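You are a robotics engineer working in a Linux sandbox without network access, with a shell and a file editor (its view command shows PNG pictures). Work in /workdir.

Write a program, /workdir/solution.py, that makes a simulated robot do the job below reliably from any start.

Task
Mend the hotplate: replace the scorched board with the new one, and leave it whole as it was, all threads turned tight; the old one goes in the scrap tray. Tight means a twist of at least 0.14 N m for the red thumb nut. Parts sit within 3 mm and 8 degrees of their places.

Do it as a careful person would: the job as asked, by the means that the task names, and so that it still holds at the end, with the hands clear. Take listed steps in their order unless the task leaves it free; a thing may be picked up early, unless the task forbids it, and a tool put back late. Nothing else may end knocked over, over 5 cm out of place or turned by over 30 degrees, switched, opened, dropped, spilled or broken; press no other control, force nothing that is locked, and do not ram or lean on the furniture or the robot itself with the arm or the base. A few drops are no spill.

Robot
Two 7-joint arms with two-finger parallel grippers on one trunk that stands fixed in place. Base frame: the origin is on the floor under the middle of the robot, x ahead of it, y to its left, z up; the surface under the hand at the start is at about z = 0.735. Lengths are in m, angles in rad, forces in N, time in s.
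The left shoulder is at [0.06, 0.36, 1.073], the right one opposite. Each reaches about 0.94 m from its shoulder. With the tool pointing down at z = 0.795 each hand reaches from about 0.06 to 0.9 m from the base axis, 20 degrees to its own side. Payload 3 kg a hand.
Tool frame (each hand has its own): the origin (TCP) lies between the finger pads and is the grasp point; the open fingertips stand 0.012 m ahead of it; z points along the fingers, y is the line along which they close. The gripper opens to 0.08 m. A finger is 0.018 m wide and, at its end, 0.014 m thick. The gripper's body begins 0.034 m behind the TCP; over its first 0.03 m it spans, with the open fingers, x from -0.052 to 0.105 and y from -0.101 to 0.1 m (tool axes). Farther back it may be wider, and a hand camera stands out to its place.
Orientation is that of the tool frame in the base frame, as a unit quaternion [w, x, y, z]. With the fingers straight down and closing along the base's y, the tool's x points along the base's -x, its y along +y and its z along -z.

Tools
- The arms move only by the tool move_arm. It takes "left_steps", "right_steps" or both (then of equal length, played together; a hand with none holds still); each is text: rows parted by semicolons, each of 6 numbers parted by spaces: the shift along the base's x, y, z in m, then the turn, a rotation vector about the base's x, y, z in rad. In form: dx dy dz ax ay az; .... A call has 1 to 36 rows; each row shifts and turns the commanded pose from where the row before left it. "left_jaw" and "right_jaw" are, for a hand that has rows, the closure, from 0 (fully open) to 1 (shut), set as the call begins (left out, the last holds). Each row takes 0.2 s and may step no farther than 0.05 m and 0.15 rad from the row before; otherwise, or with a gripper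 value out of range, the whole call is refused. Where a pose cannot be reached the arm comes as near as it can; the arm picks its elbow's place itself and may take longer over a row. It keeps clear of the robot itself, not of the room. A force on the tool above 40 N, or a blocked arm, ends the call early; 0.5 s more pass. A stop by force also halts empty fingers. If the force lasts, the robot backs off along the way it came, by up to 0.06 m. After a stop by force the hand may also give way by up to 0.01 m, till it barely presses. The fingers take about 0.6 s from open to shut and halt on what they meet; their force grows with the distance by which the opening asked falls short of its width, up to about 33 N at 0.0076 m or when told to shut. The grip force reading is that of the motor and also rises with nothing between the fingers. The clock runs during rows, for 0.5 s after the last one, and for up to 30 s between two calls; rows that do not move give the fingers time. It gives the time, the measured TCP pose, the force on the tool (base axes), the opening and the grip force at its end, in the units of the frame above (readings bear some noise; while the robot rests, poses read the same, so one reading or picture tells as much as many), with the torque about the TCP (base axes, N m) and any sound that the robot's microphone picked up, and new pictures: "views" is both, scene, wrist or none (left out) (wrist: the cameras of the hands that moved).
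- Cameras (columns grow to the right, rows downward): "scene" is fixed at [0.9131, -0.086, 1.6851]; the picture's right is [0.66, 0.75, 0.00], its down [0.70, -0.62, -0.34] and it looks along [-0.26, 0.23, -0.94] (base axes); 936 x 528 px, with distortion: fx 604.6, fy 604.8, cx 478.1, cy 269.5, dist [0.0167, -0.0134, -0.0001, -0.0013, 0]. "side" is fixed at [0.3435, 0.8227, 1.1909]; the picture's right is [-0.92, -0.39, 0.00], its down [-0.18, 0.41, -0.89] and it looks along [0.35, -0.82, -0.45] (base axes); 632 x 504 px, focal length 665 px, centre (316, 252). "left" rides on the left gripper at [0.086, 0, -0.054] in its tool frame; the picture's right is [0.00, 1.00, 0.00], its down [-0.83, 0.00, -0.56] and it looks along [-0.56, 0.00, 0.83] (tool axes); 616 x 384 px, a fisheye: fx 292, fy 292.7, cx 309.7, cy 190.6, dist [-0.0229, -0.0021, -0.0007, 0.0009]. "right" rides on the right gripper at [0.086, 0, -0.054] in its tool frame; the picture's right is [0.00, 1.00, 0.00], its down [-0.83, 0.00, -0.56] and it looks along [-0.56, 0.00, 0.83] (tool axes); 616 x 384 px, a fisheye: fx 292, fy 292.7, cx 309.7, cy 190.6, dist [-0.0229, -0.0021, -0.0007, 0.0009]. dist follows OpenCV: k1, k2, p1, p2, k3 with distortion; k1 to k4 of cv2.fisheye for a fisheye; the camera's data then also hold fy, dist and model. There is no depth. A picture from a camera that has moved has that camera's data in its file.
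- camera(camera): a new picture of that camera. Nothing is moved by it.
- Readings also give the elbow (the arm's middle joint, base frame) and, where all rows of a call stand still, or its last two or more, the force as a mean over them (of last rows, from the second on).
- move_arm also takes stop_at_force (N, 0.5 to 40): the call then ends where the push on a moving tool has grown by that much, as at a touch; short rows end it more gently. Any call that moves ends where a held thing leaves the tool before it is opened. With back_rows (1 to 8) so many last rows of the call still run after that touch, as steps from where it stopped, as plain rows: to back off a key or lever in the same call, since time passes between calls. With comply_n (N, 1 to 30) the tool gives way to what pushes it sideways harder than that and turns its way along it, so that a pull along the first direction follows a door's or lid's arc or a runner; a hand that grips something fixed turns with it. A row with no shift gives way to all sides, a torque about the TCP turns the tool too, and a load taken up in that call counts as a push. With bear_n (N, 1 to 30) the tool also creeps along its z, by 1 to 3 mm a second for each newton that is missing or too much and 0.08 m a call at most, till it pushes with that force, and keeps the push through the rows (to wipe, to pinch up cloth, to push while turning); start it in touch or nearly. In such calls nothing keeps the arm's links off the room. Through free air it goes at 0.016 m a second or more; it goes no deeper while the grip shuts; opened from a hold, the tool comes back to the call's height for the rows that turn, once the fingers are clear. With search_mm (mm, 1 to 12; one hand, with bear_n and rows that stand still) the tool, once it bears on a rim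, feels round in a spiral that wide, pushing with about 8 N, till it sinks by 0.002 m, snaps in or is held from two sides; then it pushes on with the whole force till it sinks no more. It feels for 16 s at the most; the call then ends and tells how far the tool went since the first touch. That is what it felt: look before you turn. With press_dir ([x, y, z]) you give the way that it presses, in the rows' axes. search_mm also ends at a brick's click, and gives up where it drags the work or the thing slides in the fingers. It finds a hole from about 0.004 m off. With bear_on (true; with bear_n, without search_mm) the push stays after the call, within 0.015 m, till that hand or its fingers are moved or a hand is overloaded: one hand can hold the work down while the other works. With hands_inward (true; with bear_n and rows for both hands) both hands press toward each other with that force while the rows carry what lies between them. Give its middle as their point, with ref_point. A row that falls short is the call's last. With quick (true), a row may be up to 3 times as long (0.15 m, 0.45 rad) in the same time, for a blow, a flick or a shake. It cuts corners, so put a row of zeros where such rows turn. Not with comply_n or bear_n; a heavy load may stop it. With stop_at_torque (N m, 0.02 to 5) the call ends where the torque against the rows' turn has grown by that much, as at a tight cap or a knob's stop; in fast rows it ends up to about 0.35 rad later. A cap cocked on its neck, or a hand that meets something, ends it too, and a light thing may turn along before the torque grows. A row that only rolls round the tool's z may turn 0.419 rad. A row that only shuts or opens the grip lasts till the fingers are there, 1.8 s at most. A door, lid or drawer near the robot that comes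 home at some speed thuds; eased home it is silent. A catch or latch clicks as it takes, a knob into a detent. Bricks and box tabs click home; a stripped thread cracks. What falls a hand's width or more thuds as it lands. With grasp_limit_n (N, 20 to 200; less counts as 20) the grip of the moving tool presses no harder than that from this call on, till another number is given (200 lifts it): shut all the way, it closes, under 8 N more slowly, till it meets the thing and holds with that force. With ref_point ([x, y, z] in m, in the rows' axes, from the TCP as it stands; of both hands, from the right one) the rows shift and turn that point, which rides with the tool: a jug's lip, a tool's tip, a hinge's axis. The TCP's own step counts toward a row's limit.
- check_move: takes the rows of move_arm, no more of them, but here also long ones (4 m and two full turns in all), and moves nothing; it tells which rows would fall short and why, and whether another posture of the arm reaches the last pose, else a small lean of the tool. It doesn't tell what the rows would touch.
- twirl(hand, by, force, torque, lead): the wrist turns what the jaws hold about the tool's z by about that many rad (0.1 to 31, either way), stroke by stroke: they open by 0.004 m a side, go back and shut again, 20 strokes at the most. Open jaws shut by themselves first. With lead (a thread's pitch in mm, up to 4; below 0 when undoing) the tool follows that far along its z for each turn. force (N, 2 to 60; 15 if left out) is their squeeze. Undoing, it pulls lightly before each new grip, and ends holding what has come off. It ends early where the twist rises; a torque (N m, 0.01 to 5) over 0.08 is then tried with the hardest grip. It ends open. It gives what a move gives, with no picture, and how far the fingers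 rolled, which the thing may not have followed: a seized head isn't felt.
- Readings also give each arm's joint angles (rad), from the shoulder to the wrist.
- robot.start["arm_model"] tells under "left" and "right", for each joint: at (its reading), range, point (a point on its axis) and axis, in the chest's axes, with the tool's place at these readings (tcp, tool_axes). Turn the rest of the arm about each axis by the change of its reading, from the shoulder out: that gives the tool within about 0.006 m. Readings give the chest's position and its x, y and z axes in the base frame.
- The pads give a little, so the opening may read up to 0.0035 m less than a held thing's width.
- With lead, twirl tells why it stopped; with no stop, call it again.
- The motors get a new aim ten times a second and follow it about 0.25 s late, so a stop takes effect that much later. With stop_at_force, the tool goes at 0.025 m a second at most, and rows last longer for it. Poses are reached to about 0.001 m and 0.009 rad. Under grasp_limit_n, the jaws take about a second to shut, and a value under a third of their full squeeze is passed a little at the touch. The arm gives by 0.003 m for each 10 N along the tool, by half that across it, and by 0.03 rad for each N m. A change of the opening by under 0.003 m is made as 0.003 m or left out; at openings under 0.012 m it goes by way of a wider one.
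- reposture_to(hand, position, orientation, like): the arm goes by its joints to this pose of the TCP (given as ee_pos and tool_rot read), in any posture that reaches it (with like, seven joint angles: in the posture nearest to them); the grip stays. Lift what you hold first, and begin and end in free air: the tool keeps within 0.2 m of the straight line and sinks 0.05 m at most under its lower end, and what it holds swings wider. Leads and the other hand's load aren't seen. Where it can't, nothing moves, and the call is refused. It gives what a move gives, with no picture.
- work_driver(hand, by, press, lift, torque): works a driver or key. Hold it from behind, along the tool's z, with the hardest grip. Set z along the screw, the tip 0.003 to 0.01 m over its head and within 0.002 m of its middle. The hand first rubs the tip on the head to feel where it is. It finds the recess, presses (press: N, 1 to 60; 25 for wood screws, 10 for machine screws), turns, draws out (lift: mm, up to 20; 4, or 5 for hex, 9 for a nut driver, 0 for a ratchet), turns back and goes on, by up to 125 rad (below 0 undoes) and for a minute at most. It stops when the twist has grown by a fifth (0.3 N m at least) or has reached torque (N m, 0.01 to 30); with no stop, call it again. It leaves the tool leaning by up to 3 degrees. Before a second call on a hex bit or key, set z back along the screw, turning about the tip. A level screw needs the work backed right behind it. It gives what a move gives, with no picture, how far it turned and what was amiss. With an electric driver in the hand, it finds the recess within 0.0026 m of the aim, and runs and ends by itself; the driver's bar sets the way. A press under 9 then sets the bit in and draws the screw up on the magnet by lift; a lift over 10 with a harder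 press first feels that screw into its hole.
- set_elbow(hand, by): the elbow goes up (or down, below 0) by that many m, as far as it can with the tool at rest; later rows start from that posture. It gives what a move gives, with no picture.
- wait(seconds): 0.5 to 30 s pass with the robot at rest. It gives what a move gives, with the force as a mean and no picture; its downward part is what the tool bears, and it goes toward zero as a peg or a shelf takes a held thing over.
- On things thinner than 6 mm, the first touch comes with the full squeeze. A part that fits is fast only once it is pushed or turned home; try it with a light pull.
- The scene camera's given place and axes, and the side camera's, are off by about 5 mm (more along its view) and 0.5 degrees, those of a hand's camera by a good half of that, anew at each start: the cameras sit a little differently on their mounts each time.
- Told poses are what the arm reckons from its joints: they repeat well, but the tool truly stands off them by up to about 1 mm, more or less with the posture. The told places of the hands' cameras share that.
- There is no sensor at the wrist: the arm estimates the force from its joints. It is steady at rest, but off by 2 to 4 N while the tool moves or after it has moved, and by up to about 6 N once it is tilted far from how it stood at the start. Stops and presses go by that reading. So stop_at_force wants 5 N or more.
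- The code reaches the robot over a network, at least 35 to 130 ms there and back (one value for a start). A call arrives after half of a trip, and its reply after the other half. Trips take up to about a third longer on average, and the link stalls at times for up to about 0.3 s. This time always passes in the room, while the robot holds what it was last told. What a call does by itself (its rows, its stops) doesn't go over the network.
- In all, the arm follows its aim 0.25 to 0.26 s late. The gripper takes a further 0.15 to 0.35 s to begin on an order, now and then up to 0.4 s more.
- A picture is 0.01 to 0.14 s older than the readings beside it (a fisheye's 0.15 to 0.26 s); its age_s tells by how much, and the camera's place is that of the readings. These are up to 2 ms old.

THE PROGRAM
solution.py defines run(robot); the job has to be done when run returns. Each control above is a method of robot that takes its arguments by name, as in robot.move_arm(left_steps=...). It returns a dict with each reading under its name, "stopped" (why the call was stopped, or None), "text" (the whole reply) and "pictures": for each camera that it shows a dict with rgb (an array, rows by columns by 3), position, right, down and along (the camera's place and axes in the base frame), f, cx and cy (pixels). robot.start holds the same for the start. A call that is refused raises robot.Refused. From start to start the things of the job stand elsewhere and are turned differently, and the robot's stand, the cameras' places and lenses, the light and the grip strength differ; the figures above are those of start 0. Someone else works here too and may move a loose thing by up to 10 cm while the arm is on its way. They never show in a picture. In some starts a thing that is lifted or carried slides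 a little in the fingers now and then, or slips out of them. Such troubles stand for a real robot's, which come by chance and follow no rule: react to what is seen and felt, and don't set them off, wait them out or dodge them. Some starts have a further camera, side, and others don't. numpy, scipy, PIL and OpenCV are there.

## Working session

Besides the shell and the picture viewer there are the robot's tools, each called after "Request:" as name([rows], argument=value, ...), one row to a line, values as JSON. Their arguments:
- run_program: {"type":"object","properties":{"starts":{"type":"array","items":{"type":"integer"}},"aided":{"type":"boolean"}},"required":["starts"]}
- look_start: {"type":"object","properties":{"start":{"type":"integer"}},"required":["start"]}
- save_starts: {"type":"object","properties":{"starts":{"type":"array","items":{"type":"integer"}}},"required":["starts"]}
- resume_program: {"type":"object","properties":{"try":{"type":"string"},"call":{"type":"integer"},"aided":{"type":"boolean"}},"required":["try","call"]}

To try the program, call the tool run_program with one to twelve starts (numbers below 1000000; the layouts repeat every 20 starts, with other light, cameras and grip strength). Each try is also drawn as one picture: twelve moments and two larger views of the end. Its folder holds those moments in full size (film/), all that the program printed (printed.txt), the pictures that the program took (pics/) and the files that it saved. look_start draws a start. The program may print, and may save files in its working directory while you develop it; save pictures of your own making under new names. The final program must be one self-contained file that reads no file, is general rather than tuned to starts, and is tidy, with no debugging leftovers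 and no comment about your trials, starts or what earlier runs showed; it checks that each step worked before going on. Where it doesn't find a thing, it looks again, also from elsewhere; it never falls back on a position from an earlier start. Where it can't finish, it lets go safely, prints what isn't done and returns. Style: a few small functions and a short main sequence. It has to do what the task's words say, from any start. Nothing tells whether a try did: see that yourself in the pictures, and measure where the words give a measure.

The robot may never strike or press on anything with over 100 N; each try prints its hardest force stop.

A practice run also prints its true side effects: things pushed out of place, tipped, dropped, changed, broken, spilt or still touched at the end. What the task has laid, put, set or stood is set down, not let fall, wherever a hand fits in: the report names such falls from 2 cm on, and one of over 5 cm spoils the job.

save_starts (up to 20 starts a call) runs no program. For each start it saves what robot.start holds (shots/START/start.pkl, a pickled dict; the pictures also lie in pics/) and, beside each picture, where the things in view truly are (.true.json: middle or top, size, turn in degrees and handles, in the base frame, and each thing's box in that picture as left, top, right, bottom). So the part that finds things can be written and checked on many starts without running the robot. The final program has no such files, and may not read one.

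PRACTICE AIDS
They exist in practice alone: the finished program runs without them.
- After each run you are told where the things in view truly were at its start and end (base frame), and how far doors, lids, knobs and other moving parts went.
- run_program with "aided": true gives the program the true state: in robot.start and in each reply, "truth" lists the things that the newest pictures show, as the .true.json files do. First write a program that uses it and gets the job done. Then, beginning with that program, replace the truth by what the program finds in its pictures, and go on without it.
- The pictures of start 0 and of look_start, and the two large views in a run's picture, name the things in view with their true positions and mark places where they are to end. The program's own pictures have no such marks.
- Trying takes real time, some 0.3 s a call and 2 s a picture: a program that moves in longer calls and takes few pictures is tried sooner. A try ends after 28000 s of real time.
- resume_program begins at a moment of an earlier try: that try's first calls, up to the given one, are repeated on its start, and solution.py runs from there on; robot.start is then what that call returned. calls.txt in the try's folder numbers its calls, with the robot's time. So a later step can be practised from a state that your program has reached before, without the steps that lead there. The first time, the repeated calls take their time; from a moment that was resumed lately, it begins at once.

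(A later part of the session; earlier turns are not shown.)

Request:
run_program(starts=[7], aided=true)

```text
start 7: the program ran to its end; ended at 968 s after 373 calls; force stops 0; side effects: none; picture: runs/014_start7/film.png
truly, at the start (base frame, m): hotplate middle [0.656, 0.129, 0.766], turned -87.0 degrees; new board middle [0.676, 0.356, 0.745], turned 132.0 degrees; air duct middle [0.604, 0.116, 0.756], turned -87.0 degrees; heating coil middle [0.655, 0.147, 0.78], turned -87.0 degrees; heat sensor middle [0.655, 0.159, 0.796], turned -87.0 degrees; red thumb nut middle [0.658, 0.077, 0.784], turned -87.0 degrees; red thumb nut middle [0.724, 0.203, 0.784], turned -87.0 degrees; red thumb nut middle [0.582, 0.196, 0.784], turned -87.0 degrees; scorched board middle [0.609, 0.097, 0.753], turned -87.0 degrees; scrap top [0.674, -0.208, 0.739], turned -120.0 degrees; scrap tray middle [0.674, -0.208, 0.746], turned -120.0 degrees; soldering gun plug middle [0.818, -0.075, 0.773], turned -99.0 degrees; power strip switch middle [0.849, -0.08, 0.765], turned to 12.0 degrees (shut -12.0, open 12.0); black box capacitor middle [0.585, 0.62, 0.751], turned -90.0 degrees; timer knob middle [0.615, -0.426, 0.747], turned -90.0 degrees; soldering gun cord middle [0.879, -0.071, 0.758]
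truly, at the end (base frame, m): hotplate middle [0.659, 0.132, 0.766], turned -88.0 degrees; new board middle [0.612, 0.101, 0.753], turned -87.0 degrees; air duct middle [0.607, 0.117, 0.756], turned -89.0 degrees; heating coil middle [0.597, 0.462, 0.744], turned -110.0 degrees; heat sensor middle [0.619, -0.093, 0.741], turned 82.0 degrees; red thumb nut middle [0.743, 0.414, 0.741], turned 95.0 degrees; red thumb nut middle [0.685, -0.076, 0.741], turned -47.0 degrees; red thumb nut middle [0.563, -0.079, 0.741], turned -54.0 degrees; scorched board middle [0.676, -0.207, 0.749], turned 61.0 degrees; scrap top [0.674, -0.208, 0.739], turned -120.0 degrees; contact block middle [0.582, -0.495, 0.753], turned -90.0 degrees; timer knob middle [0.615, -0.426, 0.747], turned -90.0 degrees; switch cam middle [0.59, -0.558, 0.742], turned -90.0 degrees; black box capacitor middle [0.585, 0.62, 0.751], turned -90.0 degrees; blue gear middle [0.65, -0.488, 0.745], turned -90.0 degrees; yellow gear middle [0.658, -0.558, 0.745], turned -90.0 degrees
truly, parts that move: power strip switch turns from -12 (shut) to 12 (open) degrees: 12 at the start, 12 to 12 on the way, 12 at the end; red clip jaw turns from 0 (shut) to 28 (open) degrees: -0 at the start, -0 to -0 on the way, -0 at the end
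Could not fit the air duct: the air duct does not sit in its place. Not done: fit the air duct; fit the heating coil; fit the thumb nut 3; fit the thumb nut 2; fit the thumb nut 1; fit the heat sensor
```

```bash
cd /workdir; ls runs | tail -5; wc -l src/*.py dev/*.py
```

```text
012_start16
012_start4
012_start7
013_start1
014_start7
   93 src/a_base.py
   36 src/b_cal.py
   98 src/c_fit.py
   14 src/d_map.py
   95 src/e_hand.py
  361 src/f_job.py
    5 dev/build.py
   59 dev/cal.py
   15 dev/crop.py
   42 dev/geo.py
   30 dev/load.py
   17 dev/mont.py
   20 dev/rect.py
   70 dev/wrap.py
  955 total
```

```bash
cd /workdir; cat src/a_base.py src/b_cal.py src/c_fit.py src/d_map.py
```

```text
import itertools
from dataclasses import dataclass

import cv2
import numpy as np
from scipy import ndimage
from scipy.optimize import least_squares
from scipy.spatial.transform import Rotation

TABLE = 0.735
TRAVEL = 0.835  # height of the TCP at which a held part clears the hotplate
REACH = 0.785  # from the shoulder, with the tool pointing down


class Trouble(Exception):
    """A step that did not work."""


# ---------------------------------------------------------------- geometry (a pose is x, y, z, yaw)

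def rot(vector):
    return Rotation.from_rotvec(vector).as_matrix()


def about_z(yaw):
    return rot([0.0, 0.0, yaw])


def wrap(angle, period=2 * np.pi):
    return (angle + period / 2) % period - period / 2


def compose(frame, local):
    return np.r_[frame[:3] + about_z(frame[3]) @ local[:3], frame[3] + local[3]]


def inverse(pose):
    return -np.r_[about_z(-pose[3]) @ pose[:3], pose[3]]


def at_height(pose, z):
    return np.array([pose[0], pose[1], z, pose[3]])


def apart(first, second):
    return np.linalg.norm(first[..., :2] - second[:2], axis=-1)


def lattice(centre, half, cell, z):
    """Points of a level grid, indexed [x, y]."""
    xs, ys = (np.arange(-h, h, cell) + c for c, h in zip(centre, np.broadcast_to(half, 2)))
    return np.stack(np.broadcast_arrays(xs[:, None], ys[None, :], z), -1)


# ---------------------------------------------------------------- seeing

class View:
    """A picture of a fisheye hand camera; `mount` corrects the camera's told place."""

    def __init__(self, picture, mount):
        self.picture, self.rgb = picture, cv2.GaussianBlur(picture["rgb"].astype(np.float32), (0, 0), 0.6)
        told = Rotation.from_matrix(np.array([picture[k] for k in ("right", "down", "along")]).T).as_matrix()
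        self.origin, self.axes = picture["position"] + told @ mount[:3], told @ rot(mount[3:])
        self.focal = np.array([picture["f"], picture["fy"]])
        self.centre = np.array([picture["cx"], picture["cy"]])

    def bend(self, angle):
        return np.polyval([*self.picture["dist"][3::-1], 1.0], angle**2)

    def pixels(self, points):
        local = (points - self.origin) @ self.axes
        radius = np.hypot(local[..., 0], local[..., 1]) + 1e-12
        angle = np.arctan2(radius, local[..., 2])
        return local[..., :2] * (angle * self.bend(angle) / radius)[..., None] * self.focal + self.centre

    def on_plane(self, pixels, z):
        flat = (pixels - self.centre) / self.focal
        angle = radius = np.linalg.norm(flat, axis=-1, keepdims=True) + 1e-12
        for _ in range(5):
            angle = radius / self.bend(angle)
        ray = np.concatenate([flat / radius * np.sin(angle), np.cos(angle)], -1) @ self.axes.T
        return self.origin + ray * (z - self.origin[2]) / ray[..., 2:]

    def colours(self, points):
        pixels = self.pixels(points).astype(np.float32)
        return cv2.remap(self.rgb, pixels, None, cv2.INTER_LINEAR, borderMode=cv2.BORDER_REPLICATE)

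    def sees(self, points, slant=2.2):
        """Which points lie in the picture, clear of the fingers and not too aslant."""
        column, row = np.moveaxis(self.pixels(points), -1, 0)
        ray = points - self.origin
        steep = np.linalg.norm(ray, axis=-1) < -slant * ray[..., 2]
        return steep & (row > 6) & (row < 262) & (np.hypot(column - 308, row - 192) < 290)


def table_matches(views, centre, cell=0.0008):
    """Pixels of the same spots of the table's pattern in each pair of views."""
    points = lattice(centre, 0.22, cell, TABLE)
    flats = []
    for view in views:
        grey = view.colours(points).mean(2)
        seen = view.sees(points).astype(np.float32)
        level = cv2.blur(grey * seen, (91, 91)) / (cv2.blur(seen, (91, 91)) + 1e-6) + 1
        flats.append((np.clip(95 * cv2.GaussianBlur(grey, (0, 0), 1.2) / level, 0, 255).astype(np.uint8), seen > 0))
    for i, j in itertools.combinations(range(len(views)), 2):
        (first, seen), (second, also) = flats[i], flats[j]
        shared = cv2.erode((seen & also).astype(np.uint8), np.ones((19, 19)))
        here = cv2.goodFeaturesToTrack(first, 200, 0.08, 20, mask=shared, blockSize=9)
        if here is None:
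            continue
        there, found, error = cv2.calcOpticalFlowPyrLK(first, second, here, None, winSize=(19, 19), maxLevel=2)
        good = (found[:, 0] > 0) & (error[:, 0] < 10)
        spots = (points[0, 0] + np.c_[each[good, 0, ::-1] * cell, np.zeros(good.sum())] for each in (here, there))
        yield [(k, views[k].pixels(spot)) for k, spot in zip((i, j), spots)]


def calibrate(pictures, centre):
    """The camera's true place on its mount: the one with which all pictures agree on the table."""
    def gaps(mount):
        views = [View(picture, mount) for picture in pictures]
        ends = [[views[k].on_plane(pixels, TABLE)[:, :2] for k, pixels in pair] for pair in matches]
        return np.concatenate([a - b for a, b in ends]).ravel()

    mount = np.zeros(6)
    for scales in ((0.003, 0.0006), (0.0002,)):
        matches = list(table_matches([View(picture, mount) for picture in pictures], centre))
        for scale in scales:
            mount = least_squares(gaps, mount, loss="cauchy", f_scale=scale, x_scale=0.001, gtol=1e-12).x
    return mount, np.sum(np.abs(gaps(mount)) < 0.0004) // 2, np.median(np.abs(gaps(mount)))


# An outline is a list of edge points, given in mm in the thing's own frame. A row holds: place (2),
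# outward normal (2), height where the edge faces the camera and where it faces away (2), and the
# colour step from outside to inside (3; zeros for a step of any kind).
RED, GREEN, ORANGE, LIGHT, ANY = np.array([[.5, -1.4, .9], [-.6, 1, -.4], [.8, -.1, -.7], [.3, .3, .3], [0, 0, 0]])


def edges(places, normals, z, tint):
    places, normals = np.asarray(places) / 1000, np.asarray(normals)
    rest = np.tile([*np.broadcast_to(z, 2) / 1000, *tint], (len(places), 1))
    return np.c_[places.real, places.imag, normals.real, normals.imag, rest]


def ring(radius, z, tint, count, centre=0j, growth=0.0):
    turns = (np.arange(count) + 0.5) / count
    normals = np.exp(2j * np.pi * turns)
    return edges(centre + (radius + growth * turns) * normals, normals, z, tint)


def box(length, width, z, tint, spacing, centre=0j):
    sides = []
    for normal, depth, span in ((1, length, width), (1j, width, length), (-1, length, width), (-1j, width, length)):
        count = round(span / spacing)
        along = ((np.arange(count) + 0.5) / count - 0.5) * span
        sides.append(edges(centre + normal * (depth / 2 + 1j * along), np.full(count, normal + 0j), z, tint))
    return np.vstack(sides)


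def joined(*outlines):
    return np.vstack(outlines)


def placed(outline, centre, z=0.0):
    return outline + np.r_[centre.real, centre.imag, 0, 0, z, z, 0, 0, 0] / 1000


POSTS = 82 * np.exp(2j * np.pi * np.arange(3) / 3)
NUT = joined(ring(11, (0, 11.8), RED, 40), ring(3, 11.8, ANY, 16))
SENSOR = joined(ring(12, (0.3, 11.2), LIGHT, 48), ring(5.2, 13, ANY, 16))
WINDING = joined(ring(63.1, 6.8, ORANGE, 48, growth=2.6), ring(21.1, 6.8, -ORANGE, 16, growth=2.6))
COIL = joined(WINDING, ring(17, 18, ANY, 16), ring(6, 18, -LIGHT, 12),
              *(ring(radius, 7, ANY, 20, lug) for lug in POSTS for radius in (3.8, 9)))
DUCT = box(40, 32, 21.5, ANY, 3)
BOARD = joined(box(100, 58, 1.6, GREEN, 4, 20 + 4j), box(14, 29, 15.6, ANY, 5, 53 - 3.5j),
               box(36, 24, 19.6, LIGHT, 5), *(ring(3, 1.6, -GREEN, 8, x + 25j) for x in (-24, 64)))
TRAY = box(150, 110, (0, 22), ORANGE, 10)
STUD = joined(ring(2.5, (43, 50), LIGHT, 24), ring(1.5, 52, LIGHT, 8))
FITTINGS = joined(box(16, 30, 18, LIGHT, 4, -82), ring(32, 21.5, LIGHT, 20, 120 + 46j), ring(12, 21, LIGHT, 10, 120 + 46j))
HOUSING = box(260, 180, 25, ANY, 20, 30)


def agreement(view, outline, poses, gap):
    """How well the view shows the outline at each pose (x, y, z, yaw), from -1 to 1."""
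    spin = np.exp(1j * poses[:, 3:])
    flat = poses[:, :1] + 1j * poses[:, 1:2] + spin * (outline[:, 0] + 1j * outline[:, 1])
    normal = spin * (outline[:, 2] + 1j * outline[:, 3])
    facing = np.cos(np.angle(normal / (complex(*view.origin[:2]) - flat)))
    z = poses[:, 2:3] + outline[:, 4] + (outline[:, 5] - outline[:, 4]) * np.clip(0.5 - 1.5 * facing, 0, 1)
    inner, outer = (view.colours(np.stack([p.real, p.imag, z], -1)) for p in (flat - gap * normal, flat + gap * normal))
    step, tint = inner - outer, outline[:, 6:]
    strength = np.where(tint.any(1), (step * tint).sum(-1), 0.4 * np.linalg.norm(step, axis=-1))
    return (strength / (np.abs(strength) + 15)).mean(1)


def refine(views, outline, pose, gap, free=(1, 1, 0, 1)):
    """Climbs from a rough pose to the best one nearby; `free` tells which of x, y, z, yaw may change."""
    size = np.hypot(*outline[:, :2].T).max()
    moves = np.array(list(itertools.product(*((0, -1, 1) if f else (0,) for f in free)))) / [1, 1, 1, size]
    pixel = np.linalg.norm(views[0].origin - pose[:3]) / views[0].focal[0]
    step = gap / 2
    while step > 0.00004:
        for _ in range(4):
            poses = pose + step * moves
            best = sum(agreement(view, outline, poses, max(2 * step, pixel)) for view in views).argmax()
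            pose = poses[best]
            if best == 0:
                break
        step /= 1.6
    return pose, np.mean([agreement(view, outline, pose[None], 2 * pixel) for view in views])


def search(view, outline, pose, reach, turn, gap, taken=()):
    """The best pose of an outline within `reach` and `turn` of a pose, and how well it agrees."""
    size = np.hypot(*outline[:, :2].T).max()
    spots = lattice(pose[:2], reach, 1.3 * gap, pose[2]).reshape(-1, 3)
    for other in taken:
        spots = spots[apart(spots, other) > size]
    yaws = pose[3] + np.linspace(-turn, turn, 2 * int(turn * size / gap / 1.5) + 1) if turn * size > 1.5 * gap else pose[3:]
    poses = np.vstack([pose, *(np.c_[spots, np.full(len(spots), yaw)] for yaw in yaws)])
    sparse, scores = outline[::max(1, len(outline) // 40)], []
    for chunk in np.array_split(poses, len(poses) // 2000 + 1):
        scores.append(agreement(view, sparse, chunk, gap))
    poses, fits = poses[np.argsort(-np.concatenate(scores))[:2000]], []
    while len(poses) and len(fits) < 6:
        fits.append(refine([view], outline, poses[0], gap, (1, 1, 0, turn)))
        poses = poses[np.abs((poses - poses[0]) * [1, 1, 1, size]).max(1) > 2 * gap]
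    return max(fits, key=lambda fit: fit[1])


def bare_table(views, points):
    """Where the table is bare: two views agree on its pattern there, and nothing plain or green covers it."""
    flats = [(cv2.GaussianBlur(view.colours(points), (0, 0), 0.7), view.sees(points)) for view in views]
    bare, near = np.zeros(points.shape[:2], bool), np.ones((3, 3))
    for (first, seen), (second, also) in itertools.combinations(flats, 2):
        a, b = np.log(first + 15), np.log(second + 15)
        a -= cv2.blur(np.clip(a - b, -0.4, 0.4), (21, 21))
        differs = np.maximum(a - cv2.dilate(b, near), cv2.erode(b, near) - a).max(2) > 0.13
        plain = ndimage.distance_transform_edt(cv2.morphologyEx(b, cv2.MORPH_GRADIENT, near).max(2) < 0.2) > 13
        covered = cv2.dilate(plain.astype(np.uint8), np.ones((29, 29))) | (second @ GREEN > 0.16 * second.mean(2))
        bare |= seen & also & ~ndimage.binary_dilation(differs | (covered > 0), near, 3)
    return bare
```

```bash
cd /workdir; cat src/e_hand.py src/f_job.py
```

```text
# ---------------------------------------------------------------- moving

class Hand:
    """An arm with its gripper pointing down. At yaw 0 its camera looks down and ahead."""

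    def __init__(self, robot, side):
        self.robot, self.side, self.sign = robot, side, 1 if side == "left" else -1
        self.shoulder = np.array([0.06, 0.36 * self.sign])
        self.mount, self.load = np.zeros(6), None
        self.note(robot.start)
        self.aim = self.pose

    def note(self, reply):
        self.reply, self.opening = reply, reply[f"{self.side}_opening"]
        position = np.array(reply[f"{self.side}_ee_pos"])
        axes = Rotation.from_quat(np.roll(reply[f"{self.side}_tool_rot"], -1)).as_matrix()
        rough = self.bearing(position) + self.sign * reply[f"{self.side}_joint angles"][6]
        self.pose = np.r_[position, rough + wrap(np.arctan2(-axes[0, 1], axes[1, 1]) - rough)]
        self.lean = np.cross(axes[:, 2], [0, 0, -1.0])

    def bearing(self, position):
        return np.arctan2(*(position[:2] - self.shoulder)[::-1])

    def reaches(self, pose):
        return apart(pose, self.shoulder) <= REACH

    def play(self, rows, width=None, **options):
        options[f"{self.side}_steps"] = ";".join(" ".join(f"{value:.6f}" for value in row) for row in rows)
        if width is not None:
            options[f"{self.side}_jaw"] = 1 - width / 0.08
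        self.note(self.robot.move_arm(**options))

    def grip(self, width):
        self.play(np.zeros((1, 6)), width)

    def go(self, pose, step=0.04, width=None, force=None):
        """Goes straight to a pose; with `force`, a touch may end the move. Tells whether it arrived."""
        shift = pose - self.aim
        count = int(np.clip(np.ceil(max(np.linalg.norm(shift[:3]) / step, abs(shift[3]) / 0.4)), 1, 36))
        lean = self.lean[:2] if np.linalg.norm(self.lean) > 0.012 else np.zeros(2)
        options = {"stop_at_force": force} if force else {"quick": abs(shift[3]) / count > 0.14}
        self.play([np.r_[shift[:3], lean, shift[3]] / count] * count, width, **options)
        arrived = not self.reply["stopped"] and np.abs((self.pose - pose) * [1, 1, 1, 0.1]).max() < 0.006
        self.aim = pose if arrived else self.pose
        if not arrived and not force:
            raise Trouble(f"the {self.side} hand did not arrive ({self.reply['stopped']})")
        return arrived

    def travel(self, pose, width=None):
        """Goes to a pose over the top of everything, with the wrist inside its range."""
        middle = self.bearing(pose) - 0.8 * self.sign
        pose = np.r_[pose[:3], middle + wrap(pose[3] - middle)]
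        if np.abs((pose - self.aim) * [1, 1, 0, 0.05]).max() > 0.015:
            if self.aim[2] < TRAVEL - 0.003:
                self.go(at_height(self.aim, TRAVEL), 0.02)
            if pose[2] < TRAVEL:
                self.go(at_height(pose, TRAVEL), width=width)
        self.go(pose, width=width)

    def descend(self, z, step, force=7, width=None):
        """Goes down to a height or until something is firmly in the way; gives the height reached."""
        goal = at_height(self.aim, z)
        for _ in range(5):
            before = self.pose[2]
            if self.go(goal, step, width, force) or before - self.pose[2] < 0.001:
                break
        return self.pose[2]

    def look(self):
        self.note(self.robot.wait(seconds=0.7))
        self.aim = self.aim + 0.3 * (self.pose - self.aim)
        return View(self.robot.camera(camera=self.side)["pictures"][self.side], self.mount)

    def look_from(self, x, y, z, yaw=0.0):
        self.travel(np.array([x, y, z, yaw]))
        return self.look()

    def twirl(self, **options):
        self.note(self.robot.twirl(hand=self.side, force=30, **options))
        self.aim = self.pose
        return self.reply["stopped"] or "", abs(self.reply["fingers rolled"])

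    def rest(self):
        self.travel(np.array([0.40, 0.45 * self.sign, 1.0, 0.0]), 0.08)

    def calibrate(self, x, y):
        stops = [(0.04, -0.04, 0.86, 0), (0, 0, 0.86, 1.5), (0, 0, 0.835, 0.3), (0.04, 0.04, 0.86, -0.6),
                 (0, 0, 0.86, -1.5), (0, 0, 0.835, -3.0), (0, 0, 0.93, -1.5)]
        pictures = [self.look_from(x + dx, y + dy, z, self.sign * yaw).picture for dx, dy, z, yaw in stops]
        self.mount, agreeing, _ = calibrate(pictures, (x, y))
        if agreeing < 40 or np.abs(self.mount[:3]).max() > 0.015:
            self.mount = np.zeros(6)
            raise Trouble(f"the {self.side} camera's pictures do not agree on the table")


# ---------------------------------------------------------------- the job

@dataclass(eq=False)
class Thing:
    name: str
    outline: np.ndarray
    period: float  # it looks the same when turned by this much; 0 if it is round
    hover: float  # height of the TCP over its foot for a good look
    hold: float = 0.0  # height of the TCP over its foot in a grasp
    width: float = 0.0  # where it is grasped
    gape: float = 0.0  # opening with which the fingers pass it
    seat: np.ndarray = None  # its pose in the hotplate
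    seated: bool = True
    pose: np.ndarray = None
    held: np.ndarray = None  # its pose in the hand
    spot: np.ndarray = None  # its place on the table


def seat_at(centre, z):
    return np.array([centre.real, centre.imag, z, 0.0]) / 1000


PITCH = 0.8  # of the studs, mm
THREAD = 0.005  # how far a nut runs down its stud
FULL = 2 * np.pi


class Repair:
    def __init__(self, robot):
        self.left, self.right = Hand(robot, "left"), Hand(robot, "right")
        self.base = Thing("hotplate", None, FULL, 0.135, seated=False)
        self.tray = Thing("scrap tray", TRAY, np.pi, 0.17, seated=False)
        self.sensor = Thing("heat sensor", SENSOR, 0, 0.06, 0.014, 0.024, 0.036, seat_at(0j, 54))
        self.nuts = [Thing(f"thumb nut {k + 1}", NUT, 0, 0.06, 0.0145, 0.022, 0.033, seat_at(post, 43))
                     for k, post in enumerate(POSTS)]
        self.coil = Thing("heating coil", COIL, FULL, 0.1, 0.0205, 0.034, 0.048, seat_at(0j, 36))
        self.duct = Thing("air duct", DUCT, np.pi, 0.07, 0.0215, 0.032, 0.0365, seat_at(40 - 52j, 9.6))
        self.old, self.new = (Thing(name, BOARD, FULL, 0.1, 0.023, 0.024, 0.034, seat_at(40 - 52j, 8), seated)
                              for name, seated in (("scorched board", True), ("new board", False)))
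        self.covers = [self.sensor, *self.nuts, self.coil, self.duct]
        self.things = [self.base, self.tray, self.old, self.new, *self.covers]

    # ------------------------------------------------------------ finding things

    def base_outline(self):
        return joined(FITTINGS, *(placed(NUT, post, 43) if nut.seated else placed(STUD, post)
                                  for nut, post in zip(self.nuts, POSTS)))

    def place_base(self, pose):
        self.base.pose = pose
        for part in self.things:
            if part.seated:
                part.pose = compose(pose, part.seat)

    def tool_yaw(self, thing, pose):
        """Square to the thing, and with the camera on the side away from the hotplate's tall parts."""
        base = self.base.pose
        facing = np.arctan2(*(base - pose)[1::-1]) if apart(base, pose) > 0.1 else base[3]
        return facing + wrap(pose[3] - facing, thing.period) if thing.period else facing

    def hover(self, hand, thing):
        hand.travel(np.r_[thing.pose[:2], thing.pose[2] + thing.hover, self.tool_yaw(thing, thing.pose)],
                    None if hand.load else 0.08)
        return hand.look()

    def locate(self, hand, thing):
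        """Hovers over a thing and measures its pose; looks round for it if it is gone."""
        for _ in range(4):
            turn = 0.15 if thing.period else 0
            pose, score = search(self.hover(hand, thing), thing.outline, thing.pose, 0.008, turn, 0.0015)
            steady = score > 0.3 and apart(pose, thing.pose) < 0.007
            thing.pose = pose if score > 0.3 else self.seek(hand, thing, 0.13)
            if steady:
                return
        raise Trouble(f"cannot make out the {thing.name}")

    def locate_base(self):
        self.base.outline = self.base_outline()
        self.locate(self.left, self.base)
        self.place_base(self.base.pose)

    def seek(self, hand, thing, reach):
        """Looks for a thing from several sides, within `reach` of where it is thought to be."""
        taken = [other.pose for other in self.things
                 if other is not thing and other.outline is thing.outline and other.pose is not None]
        size = np.hypot(*thing.outline[:, :2].T).max()
        for yaw in (0.0, -1.5 * hand.sign, 1.5 * hand.sign):
            x, y = thing.pose[:2] - 0.05 * np.array([np.cos(yaw), np.sin(yaw)])
            over = np.array([x, y]) - hand.shoulder
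            x, y = hand.shoulder + over * min(1, 0.74 / np.linalg.norm(over))
            view = hand.look_from(x, y, TABLE + 0.07 + 1.2 * reach, yaw)
            pose, score = search(view, thing.outline, thing.pose, reach, thing.period / 2, 0.0015 + size / 20, taken)
            if score > 0.45:
                return pose
        raise Trouble(f"cannot find the {thing.name}")

    def find_hotplate(self):
        whole = joined(self.base_outline(), placed(WINDING, 0j, 36))
        for x, y in ((0.53, 0.15), (0.65, 0.3), (0.6, -0.05), (0.42, 0.2)):
            view = self.left.look_from(x, y, 1.05)
            coil, _ = search(view, WINDING, np.array([x + 0.15, y, TABLE + 0.036, 0]), 0.35, 0, 0.005)
            pose, score = search(view, whole, at_height(coil, TABLE), 0.006, np.pi, 0.003)
            if score > 0.45:
                return self.place_base(pose)
        raise Trouble("cannot find the hotplate")

    def survey(self):
        self.right.rest()
        self.find_hotplate()
        x, y = self.base.pose[:2]
        self.left.calibrate(min(x, 0.72), y + 0.27)
        views = [self.left.look_from(x - 0.12, y + dy, 0.98) for dy in (0.33, 0.08, -0.17)]
        self.cells = lattice((x, y + 0.05), (0.22, 0.5), 0.0015, TABLE)
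        self.bare = bare_table(views, self.cells)
        self.locate_base()
        for thing in (self.tray, self.new):
            thing.pose, score = max((search(view, thing.outline, np.r_[x, view.origin[1], TABLE, 0], 0.22,
                                            thing.period / 2, 0.007, [self.old.pose]) for view in views[::2]),
                                    key=lambda fit: fit[1])
            if score < 0.45:
                thing.pose = self.seek(self.left, thing, 0.25)

    # ------------------------------------------------------------ room on the table

    def footprint(self, thing, pose):
        outline = HOUSING if thing is self.base else thing.outline
        corners = (outline[:, :2] @ about_z(pose[3])[:2, :2].T + pose[:2] - self.cells[0, 0, :2]) / 0.0015
        hull = cv2.convexHull(np.int32(np.round(corners[:, ::-1])))
        return cv2.fillConvexPoly(np.zeros(self.bare.shape, np.uint8), hull, 1)

    def reserve(self, part, hands):
        """Chooses a bare spot near the hotplate where the part and the fingers fit and the hands reach."""
        free = self.bare.astype(np.uint8)
        for other in self.things:
            for pose in (None if other.seated else other.pose, other.spot):
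                if other is not part and pose is not None:
                    free[self.footprint(other, pose) > 0] = 0
        clear = ndimage.distance_transform_edt(np.pad(free, 1))[1:-1, 1:-1].astype(np.float32) * 0.0015
        away = apart(self.cells, self.base.pose)
        allowed = (away > 0.155) & np.all([hand.reaches(self.cells) for hand in hands], 0)
        room = 0.026 if part in (self.sensor, self.duct, *self.nuts) else 0.002
        options = []
        for yaw in self.base.pose[3] + np.linspace(-np.pi, np.pi, 16 if part.period else 1, endpoint=False):
            shape = self.footprint(part, np.r_[self.cells[70, 70], yaw])[:141, :141]
            spare = cv2.erode(clear, shape, borderValue=0) - room
            cost = away - 4 * np.minimum(spare, 0.015) + 0.01 * abs(yaw - self.base.pose[3])
            cost[~allowed | (spare < 0)] = np.inf
            options.append((cost.min(), *self.cells.reshape(-1, 3)[cost.argmin()], yaw))
        if min(options)[0] == np.inf:
            raise Trouble(f"no room on the table for the {part.name}")
        part.spot = np.array(min(options)[1:])

    def make_room(self):
        """Pulls the hotplate closer if a nut is out of reach, and chooses a spot for each part."""
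        hand = self.left
        far = max((nut.pose for nut in self.nuts), key=lambda pose: apart(pose, hand.shoulder))
        if not hand.reaches(far):
            pull = (hand.shoulder - far[:2]) * (1 - (REACH - 0.004) / apart(far, hand.shoulder))
            self.grasp(hand, self.coil)
            hand.go(hand.aim + np.r_[pull, 0, 0], 0.002, force=20)
            self.release(hand)
            self.place_base(self.base.pose + np.r_[pull, 0, 0])
            self.locate_base()
            if max(apart(nut.pose, hand.shoulder) for nut in self.nuts) > REACH + 0.005:
                raise Trouble("a thumb nut is out of reach")
        for part in (self.coil, self.duct, self.sensor, *self.nuts):
            self.reserve(part, [hand])

    # ------------------------------------------------------------ handling parts

    def straddle(self, hand, part, rise=0.0):
        """Brings the open fingers down on both sides of a part."""
        self.locate(hand, part)
        goal = np.r_[part.pose[:2], part.pose[2] + part.hold + rise, self.tool_yaw(part, part.pose)]
        hand.travel(at_height(goal, goal[2] + 0.03), part.gape)
        if hand.descend(goal[2], 0.004) > goal[2] + 0.002:
            raise Trouble(f"something is in the way at the {part.name}")

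    def grasp(self, hand, part):
        self.straddle(hand, part)
        hand.grip(0)
        self.take_hold(hand, part, part.pose[2])

    def take_hold(self, hand, part, z):
        if abs(hand.opening - part.width + 0.001) > 0.002:
            raise Trouble(f"the fingers missed the {part.name}")
        hand.load = part
        part.held = np.array([0, 0, z - hand.pose[2], 0])

    def check_hold(self, hand, view):
        """Measures how the held part sits in the fingers."""
        part = hand.load
        pose, score = search(view, part.outline, compose(hand.pose, part.held), 0.005, 0.1 if part.period else 0, 0.001)
        if score < 0.25 or abs(hand.opening - part.width + 0.001) > 0.002:
            raise Trouble(f"lost hold of the {part.name}")
        part.held = compose(inverse(hand.pose), pose)

    def tool_pose(self, part, goal):
        """The TCP pose that brings the held part to `goal`."""
        return compose(np.r_[goal[:3], self.tool_yaw(part, goal)], inverse(part.held))

    def bring(self, hand, goal):
        """Carries the held part over `goal` and gives the view from there."""
        hand.travel(at_height(self.tool_pose(hand.load, goal), TRAVEL))
        view = hand.look()
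        self.check_hold(hand, view)
        return view

    def lower(self, hand, goal):
        """Lowers the held part onto `goal` and tells how far above it the part came to rest."""
        tool = self.tool_pose(hand.load, goal)
        hand.travel(at_height(tool, tool[2] + 0.03))
        return hand.descend(tool[2] - 0.005, 0.002) - tool[2]

    def release(self, hand):
        part, hand.load = hand.load, None
        hand.grip(part.gape)
        part.pose = compose(hand.pose, part.held)
        hand.go(at_height(hand.aim, hand.aim[2] + 0.03), 0.01)

    def set_down(self, hand, goal):
        part = hand.load
        self.bring(hand, goal)
        if self.lower(hand, goal) > 0.005:
            raise Trouble(f"something lies under the {part.name}")
        self.release(hand)
        part.pose[2] = goal[2]
        self.locate(hand, part)

    # ------------------------------------------------------------ taking apart

    def unscrew(self, nut):
        hand, rolled = self.left, 0.0
        for _ in range(6):
            rise = min(rolled / FULL * PITCH / 1000, THREAD)
            nut.pose[2] = TABLE + nut.seat[2] + rise
            self.straddle(hand, nut)
            stopped, turn = hand.twirl(by=-31, lead=-PITCH)
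            rolled += turn
            if "come off" in stopped:
                return self.take_hold(hand, nut, hand.pose[2] - nut.hold - 0.001)
        raise Trouble(f"the {nut.name} does not come off")

    def pull_off(self, cap):
        hand = self.left
        self.grasp(hand, cap)
        home = hand.aim
        for step in (0.0005, 0.005, 0.002):
            hand.go(at_height(home, home[2] + 0.005), step)
            if "pop" in hand.reply.get("heard", ""):
                return
            hand.go(home, 0.002)
        self.release(hand)
        raise Trouble(f"the {cap.name} does not come off")

    def take_out(self, part):
        hand = self.left
        if part.seated:
            self.locate_base()
        if part.seated and part in self.nuts:
            self.unscrew(part)
        elif part.seated and part is self.sensor:
            self.pull_off(part)
        else:
            self.grasp(hand, part)
        part.seated = False
        hand.go(at_height(hand.aim, hand.aim[2] + 0.03), 0.005)

    def park(self, part):
        self.take_out(part)
        self.set_down(self.left, part.spot)

    def scrap(self):
        """The old board goes to the tray; by way of the table and the right hand if the tray is far."""
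        hand, board = self.left, self.old
        if not hand.reaches(self.tray.pose):
            hand = self.right
            self.reserve(board, [self.left, self.right])
            self.park(board)
            self.left.rest()
            hand.calibrate(board.pose[0] + 0.02, board.pose[1] - 0.06)
            self.grasp(hand, board)
        else:
            self.take_out(board)
        self.locate(hand, self.tray)
        goals = [compose(self.tray.pose + [0, 0, 0, turn], seat_at(-20 - 4j, 4)) for turn in (0, np.pi)]
        self.set_down(hand, min(goals, key=lambda goal: apart(goal, hand.shoulder)))
        self.right.rest()

    # ------------------------------------------------------------ putting together

    def insert(self, part):
        """Takes a part from the table and lowers it into its seat, as far as it goes without force."""
        hand = self.left
        proud = THREAD if part in (self.sensor, *self.nuts) else 0.0
        self.grasp(hand, part)
        for nudge in (0, 0, 1, -1, 1j, -1j):
            self.locate_base()
            goal = compose(self.base.pose, part.seat)
            view = self.bring(hand, goal)
            if part in self.nuts:
                stud, score = search(view, STUD, at_height(goal, TABLE), 0.002, 0, 0.0006)
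                goal = at_height(stud, goal[2]) if score > 0.3 else goal
            if self.lower(hand, goal + seat_at(nudge, 0)) < proud + 0.002:
                return
        raise Trouble(f"the {part.name} does not go into its place")

    def tighten(self, nut):
        hand, rolled = self.left, 0.0
        hand.load, nut.pose = None, compose(hand.pose, nut.held)
        for _ in range(6):
            stopped, turn = hand.twirl(by=31, lead=PITCH, torque=0.22)
            rolled += turn
            rise = max(THREAD - rolled / FULL * PITCH / 1000, 0)
            if "torque asked for" in stopped and rise < 0.002:
                return
            nut.pose = at_height(hand.pose, TABLE + nut.seat[2] + rise)
            self.straddle(hand, nut)
        raise Trouble(f"the {nut.name} does not get tight")

    def put_in(self, part):
        hand = self.left
        self.insert(part)
        if part in self.nuts:
            self.tighten(part)
        else:
            if part is self.sensor:
                hand.go(at_height(hand.aim, hand.aim[2] - 0.012), 0.001, force=20)
            self.release(hand)
        part.seated = True
        self.locate_base()
        self.locate(hand, part)
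        if apart(part.pose, compose(self.base.pose, part.seat)) > 0.002:
            raise Trouble(f"the {part.name} does not sit in its place")

    def let_go(self):
        """Sets down whatever is held and lifts the hands."""
        for hand in (self.left, self.right):
            if hand.load and hand.opening < 0.005:
                hand.load.pose, hand.load = at_height(hand.pose, TABLE), None
            elif hand.load:
                self.bring(hand, hand.load.spot)
                self.lower(hand, hand.load.spot)
                self.release(hand)


def run(robot):
    job = Repair(robot)
    steps = [("look the table over", job.survey), ("make room", job.make_room),
             *((f"take off the {part.name}", job.park, part) for part in job.covers),
             ("put the scorched board in the scrap tray", job.scrap),
             *((f"fit the {part.name}", job.put_in, part) for part in (job.new, *job.covers[::-1]))]
    for done, (name, step, *part) in enumerate(steps):
        try:
            step(*part)
        except (Trouble, robot.Refused) as trouble:
            print(f"Could not {name}: {trouble}. Not done: " + "; ".join(each[0] for each in steps[done:]))
            break
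    job.left.rest()
```

```bash
cd /workdir; cat dev/wrap.py dev/build.py dev/load.py
```

```text
# ======== development logging (not part of the final program)
import sys, time, pickle, traceback, functools, os
np.set_printoptions(suppress=True, linewidth=220)
LOG = {}
def _f(p): return '(%.1f %.1f %.1f %.1f)' % (*(np.asarray(p[:3]) * 1e3), np.degrees(p[3]))
def _log(*a): print(*a, file=LOG['f']); LOG['f'].flush()
def _truth(reply):
    t = reply.get('truth') or []
    return t['things'] if isinstance(t, dict) else t
def _tp(t):
    off = {'heating coil': (-0.0115, 0), 'new board': (-0.02, -0.004), 'scorched board': (-0.02, -0.004), 'hotplate': (-0.03, 0)}.get(t['name'], (0, 0))
    y = np.radians(t['yaw']); return np.r_[np.array(t['centre'][:2]) + about_z(y)[:2, :2] @ off, t['foot_top_z'][0], y]
def _kind(o):
    for n, m in (('red thumb nut', NUT), ('heat sensor', SENSOR), ('heating coil', COIL), ('air duct', DUCT), ('board', BOARD), ('scrap tray', TRAY), ('stud', STUD), ('winding', WINDING)):
        if o is m: return n
    return 'hotplate'
class Proxy:
    def __init__(s, robot): s.r = robot; s.start = robot.start; s.Refused = robot.Refused; s.n = 0
    def __getattr__(s, name):
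        def call(**kw):
            s.n += 1
            try: r = getattr(s.r, name)(**kw)
            except s.Refused as e: _log('   REFUSED', name, e); raise
            if name == 'camera':
                LOG['truth'] = _truth(r); h = getattr(LOG['job'], kw['camera'], None); LOG['pic'] = s.n
                pickle.dump(dict(pic=r['pictures'][kw['camera']], truth=LOG['truth'], pose=h.pose, mount=h.mount, opening=h.opening, load=h.load and h.load.name), open(f'v{s.n}.pkl', 'wb'))
            elif name == 'twirl' or r.get('stopped') or r.get('heard') or 'stop_at_force' in kw:
                k = 'right' if 'right_steps' in kw else 'left'
                _log(f'     #{s.n} {name} t{r["time"]:.0f} p{np.round(np.array(r[k + "_ee_pos"]) * 1e3, 1)} F{r[k + "_wrist_force"]} op{r[k + "_opening"]}', r.get('fingers rolled', ''), r.get('heard', ''), str(r.get('stopped') or '').replace('the force on the tool changed', 'F')[:110])
            if 'time' in r: LOG['t'] = r['time']
            return r
        return call
_search = search
def search(view, outline, pose, reach, *a):
    p, sc = _search(view, outline, pose, reach, *a); k = _kind(outline); extra = ''
    T = [t for t in LOG.get('truth', []) if t['name'] == k or (k == 'board' and t['name'] in ('new board', 'scorched board'))]
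    if T:
        t = min(T, key=lambda t: apart(_tp(t), p)); d = p - _tp(t); d[3] = wrap(d[3], np.pi) if k not in ('red thumb nut', 'heat sensor') else 0
        extra = 'err' + _f(d) + (f' tilt{t["tilt"]}' if t['tilt'] else '')
    _log(f'    v{LOG.get("pic")} {k} r{reach} s{sc:.2f}', _f(p), 'd' + _f(p - pose), extra)
    return p, sc
_calibrate = calibrate
def calibrate(*a):
    m = _calibrate(*a); _log('    mount', np.round(m[0] * 1e3, 2), m[1], round(m[2] * 1e3, 3)); return m
def _traced(name, depth):
    f = getattr(Repair, name)
    def g(self, *a):
        LOG['job'] = self
        if depth == 0: _log(f'== {name}', *[x.name for x in a if isinstance(x, Thing)], f't{LOG.get("t", 0):.0f} call {LOG["p"].n} real {time.time() - LOG["t0"]:.0f}')
        if depth == 0 and hasattr(self, 'bare'):
            pickle.dump(dict(things=[{k: v for k, v in vars(t).items() if k != 'outline'} for t in self.things], cells=(self.cells[0, 0], self.cells.shape), bare=self.bare, mounts=(self.left.mount, self.right.mount)), open(f'state{LOG["p"].n}.pkl', 'wb'))
        try: r = f(self, *a)
        except Trouble as e:
            if not getattr(e, 'seen', 0): _log(f'  !! TROUBLE in {name}: {e}'); e.seen = 1
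            raise
        if name == 'lower': _log(f'   lower -> {r * 1e3:.1f}')
        if name == 'check_hold': _log('   held', _f(a[0].load.held))
        if name == 'reserve': _log('   spot', a[0].name, _f(a[0].spot))
        return r
    setattr(Repair, name, g)
for _n in ('survey', 'make_room', 'park', 'scrap', 'put_in', 'let_go'): _traced(_n, 0)
for _n in ('lower', 'check_hold', 'reserve'): _traced(_n, 1)
_run = run
def run(robot):
    LOG['f'] = open('log.txt', 'w'); LOG['t0'] = time.time(); LOG['p'] = Proxy(robot)
    try: _run(LOG['p'])
    except Exception: _log(traceback.format_exc()); print('CRASH', traceback.format_exc()[-300:])
    _log('end', LOG.get('t'), 'real', time.time() - LOG['t0'])
import glob,sys
s=''.join(open(f).read() for f in sorted(glob.glob('/workdir/src/*.py')))
if sys.argv[1]=='dev': s+=open('/workdir/dev/wrap.py').read()
for f in sys.argv[2:]: s+='\n'+open(f).read()
open('/workdir/solution.py','w').write(s); compile(s,'solution.py','exec'); print(len(s.split('\n')),'lines')
import glob,sys,pickle,numpy as np,cv2,time
sys.path.insert(0,'/workdir/dev')
for _f in sorted(glob.glob('/workdir/src/*.py')): exec(compile(open(_f).read(),_f,'exec'))
from geo import L,LP,grid,start,things
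RUNS=['011_start2','011_start3','011_start4','011_start5','011_start6','011_start13','011_start15','010_start16']
def tr(d,name):
    t=d['truth']; t=t['things'] if isinstance(t,dict) else t
    return [x for x in t if x['name']==name]
np.set_printoptions(suppress=True,linewidth=220)
MOUNT=pickle.load(open('/workdir/dev/mounts.pkl','rb'))
X1=np.array([1.4,2.2,3.55,-0.5,2.6,-2.5])*1e-3
def VW(run,tag):
    d=LP(run,tag); m=MOUNT.get(run,X1)
    if run.startswith('01') and f"012_start{run.split('start')[1]}" in MOUNT: m=MOUNT[f"012_start{run.split('start')[1]}"]
    return View(d['pic'],m),d
def tpose(t):
    off={'heating coil':(-0.0115,0),'new board':(-0.02,-0.004),'scorched board':(-0.02,-0.004),'hotplate':(-0.03,0)}.get(t['name'],(0,0))
    y=np.radians(t['yaw']); return np.r_[np.array(t['centre'][:2])+about_z(y)[:2,:2]@off,t['foot_top_z'][0],y]
def samples(v,o,pose):
    spin=np.exp(1j*pose[3]); flat=pose[0]+1j*pose[1]+spin*(o[:,0]+1j*o[:,1]); n=spin*(o[:,2]+1j*o[:,3])
    f=np.cos(np.angle(n/(complex(*v.origin[:2])-flat))); z=pose[2]+o[:,4]+(o[:,5]-o[:,4])*np.clip(0.5-1.5*f,0,1)
    return np.stack([flat.real,flat.imag,z],-1),n
def overlay(v,o,pose,size=380,text='',g=1.3,h=None):
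    u=v.pixels(samples(v,o,pose)[0]); lo,hi=np.clip(u.min(0),0,[616,384]),np.clip(u.max(0),0,[616,384]); c=(lo+hi)/2; h=h or max((hi-lo).max()*0.6,12); s=size/2/h
    im=cv2.warpAffine(v.picture['rgb'],np.array([[s,0,size/2-c[0]*s],[0,s,size/2-c[1]*s]]),(size,size),flags=cv2.INTER_CUBIC)
    im=(255*(im/255.)**(1/g)).astype(np.uint8)
    for q in (u-c)*s+size/2: cv2.circle(im,tuple((q*16).astype(int)),20,(0,255,255),-1,cv2.LINE_AA,4)
    cv2.putText(im,text,(3,14),0,0.45,(255,255,0),1); return im
def diff(p,q): return np.round(np.r_[(p-q)[:3]*1e3,np.degrees(wrap(p[3]-q[3]))],1)
BASE=joined(FITTINGS,*(placed(STUD,post) for post in POSTS)); WHOLE=joined(FITTINGS,placed(WINDING,0j,36),*(placed(NUT[::2],post,43) for post in POSTS))
```

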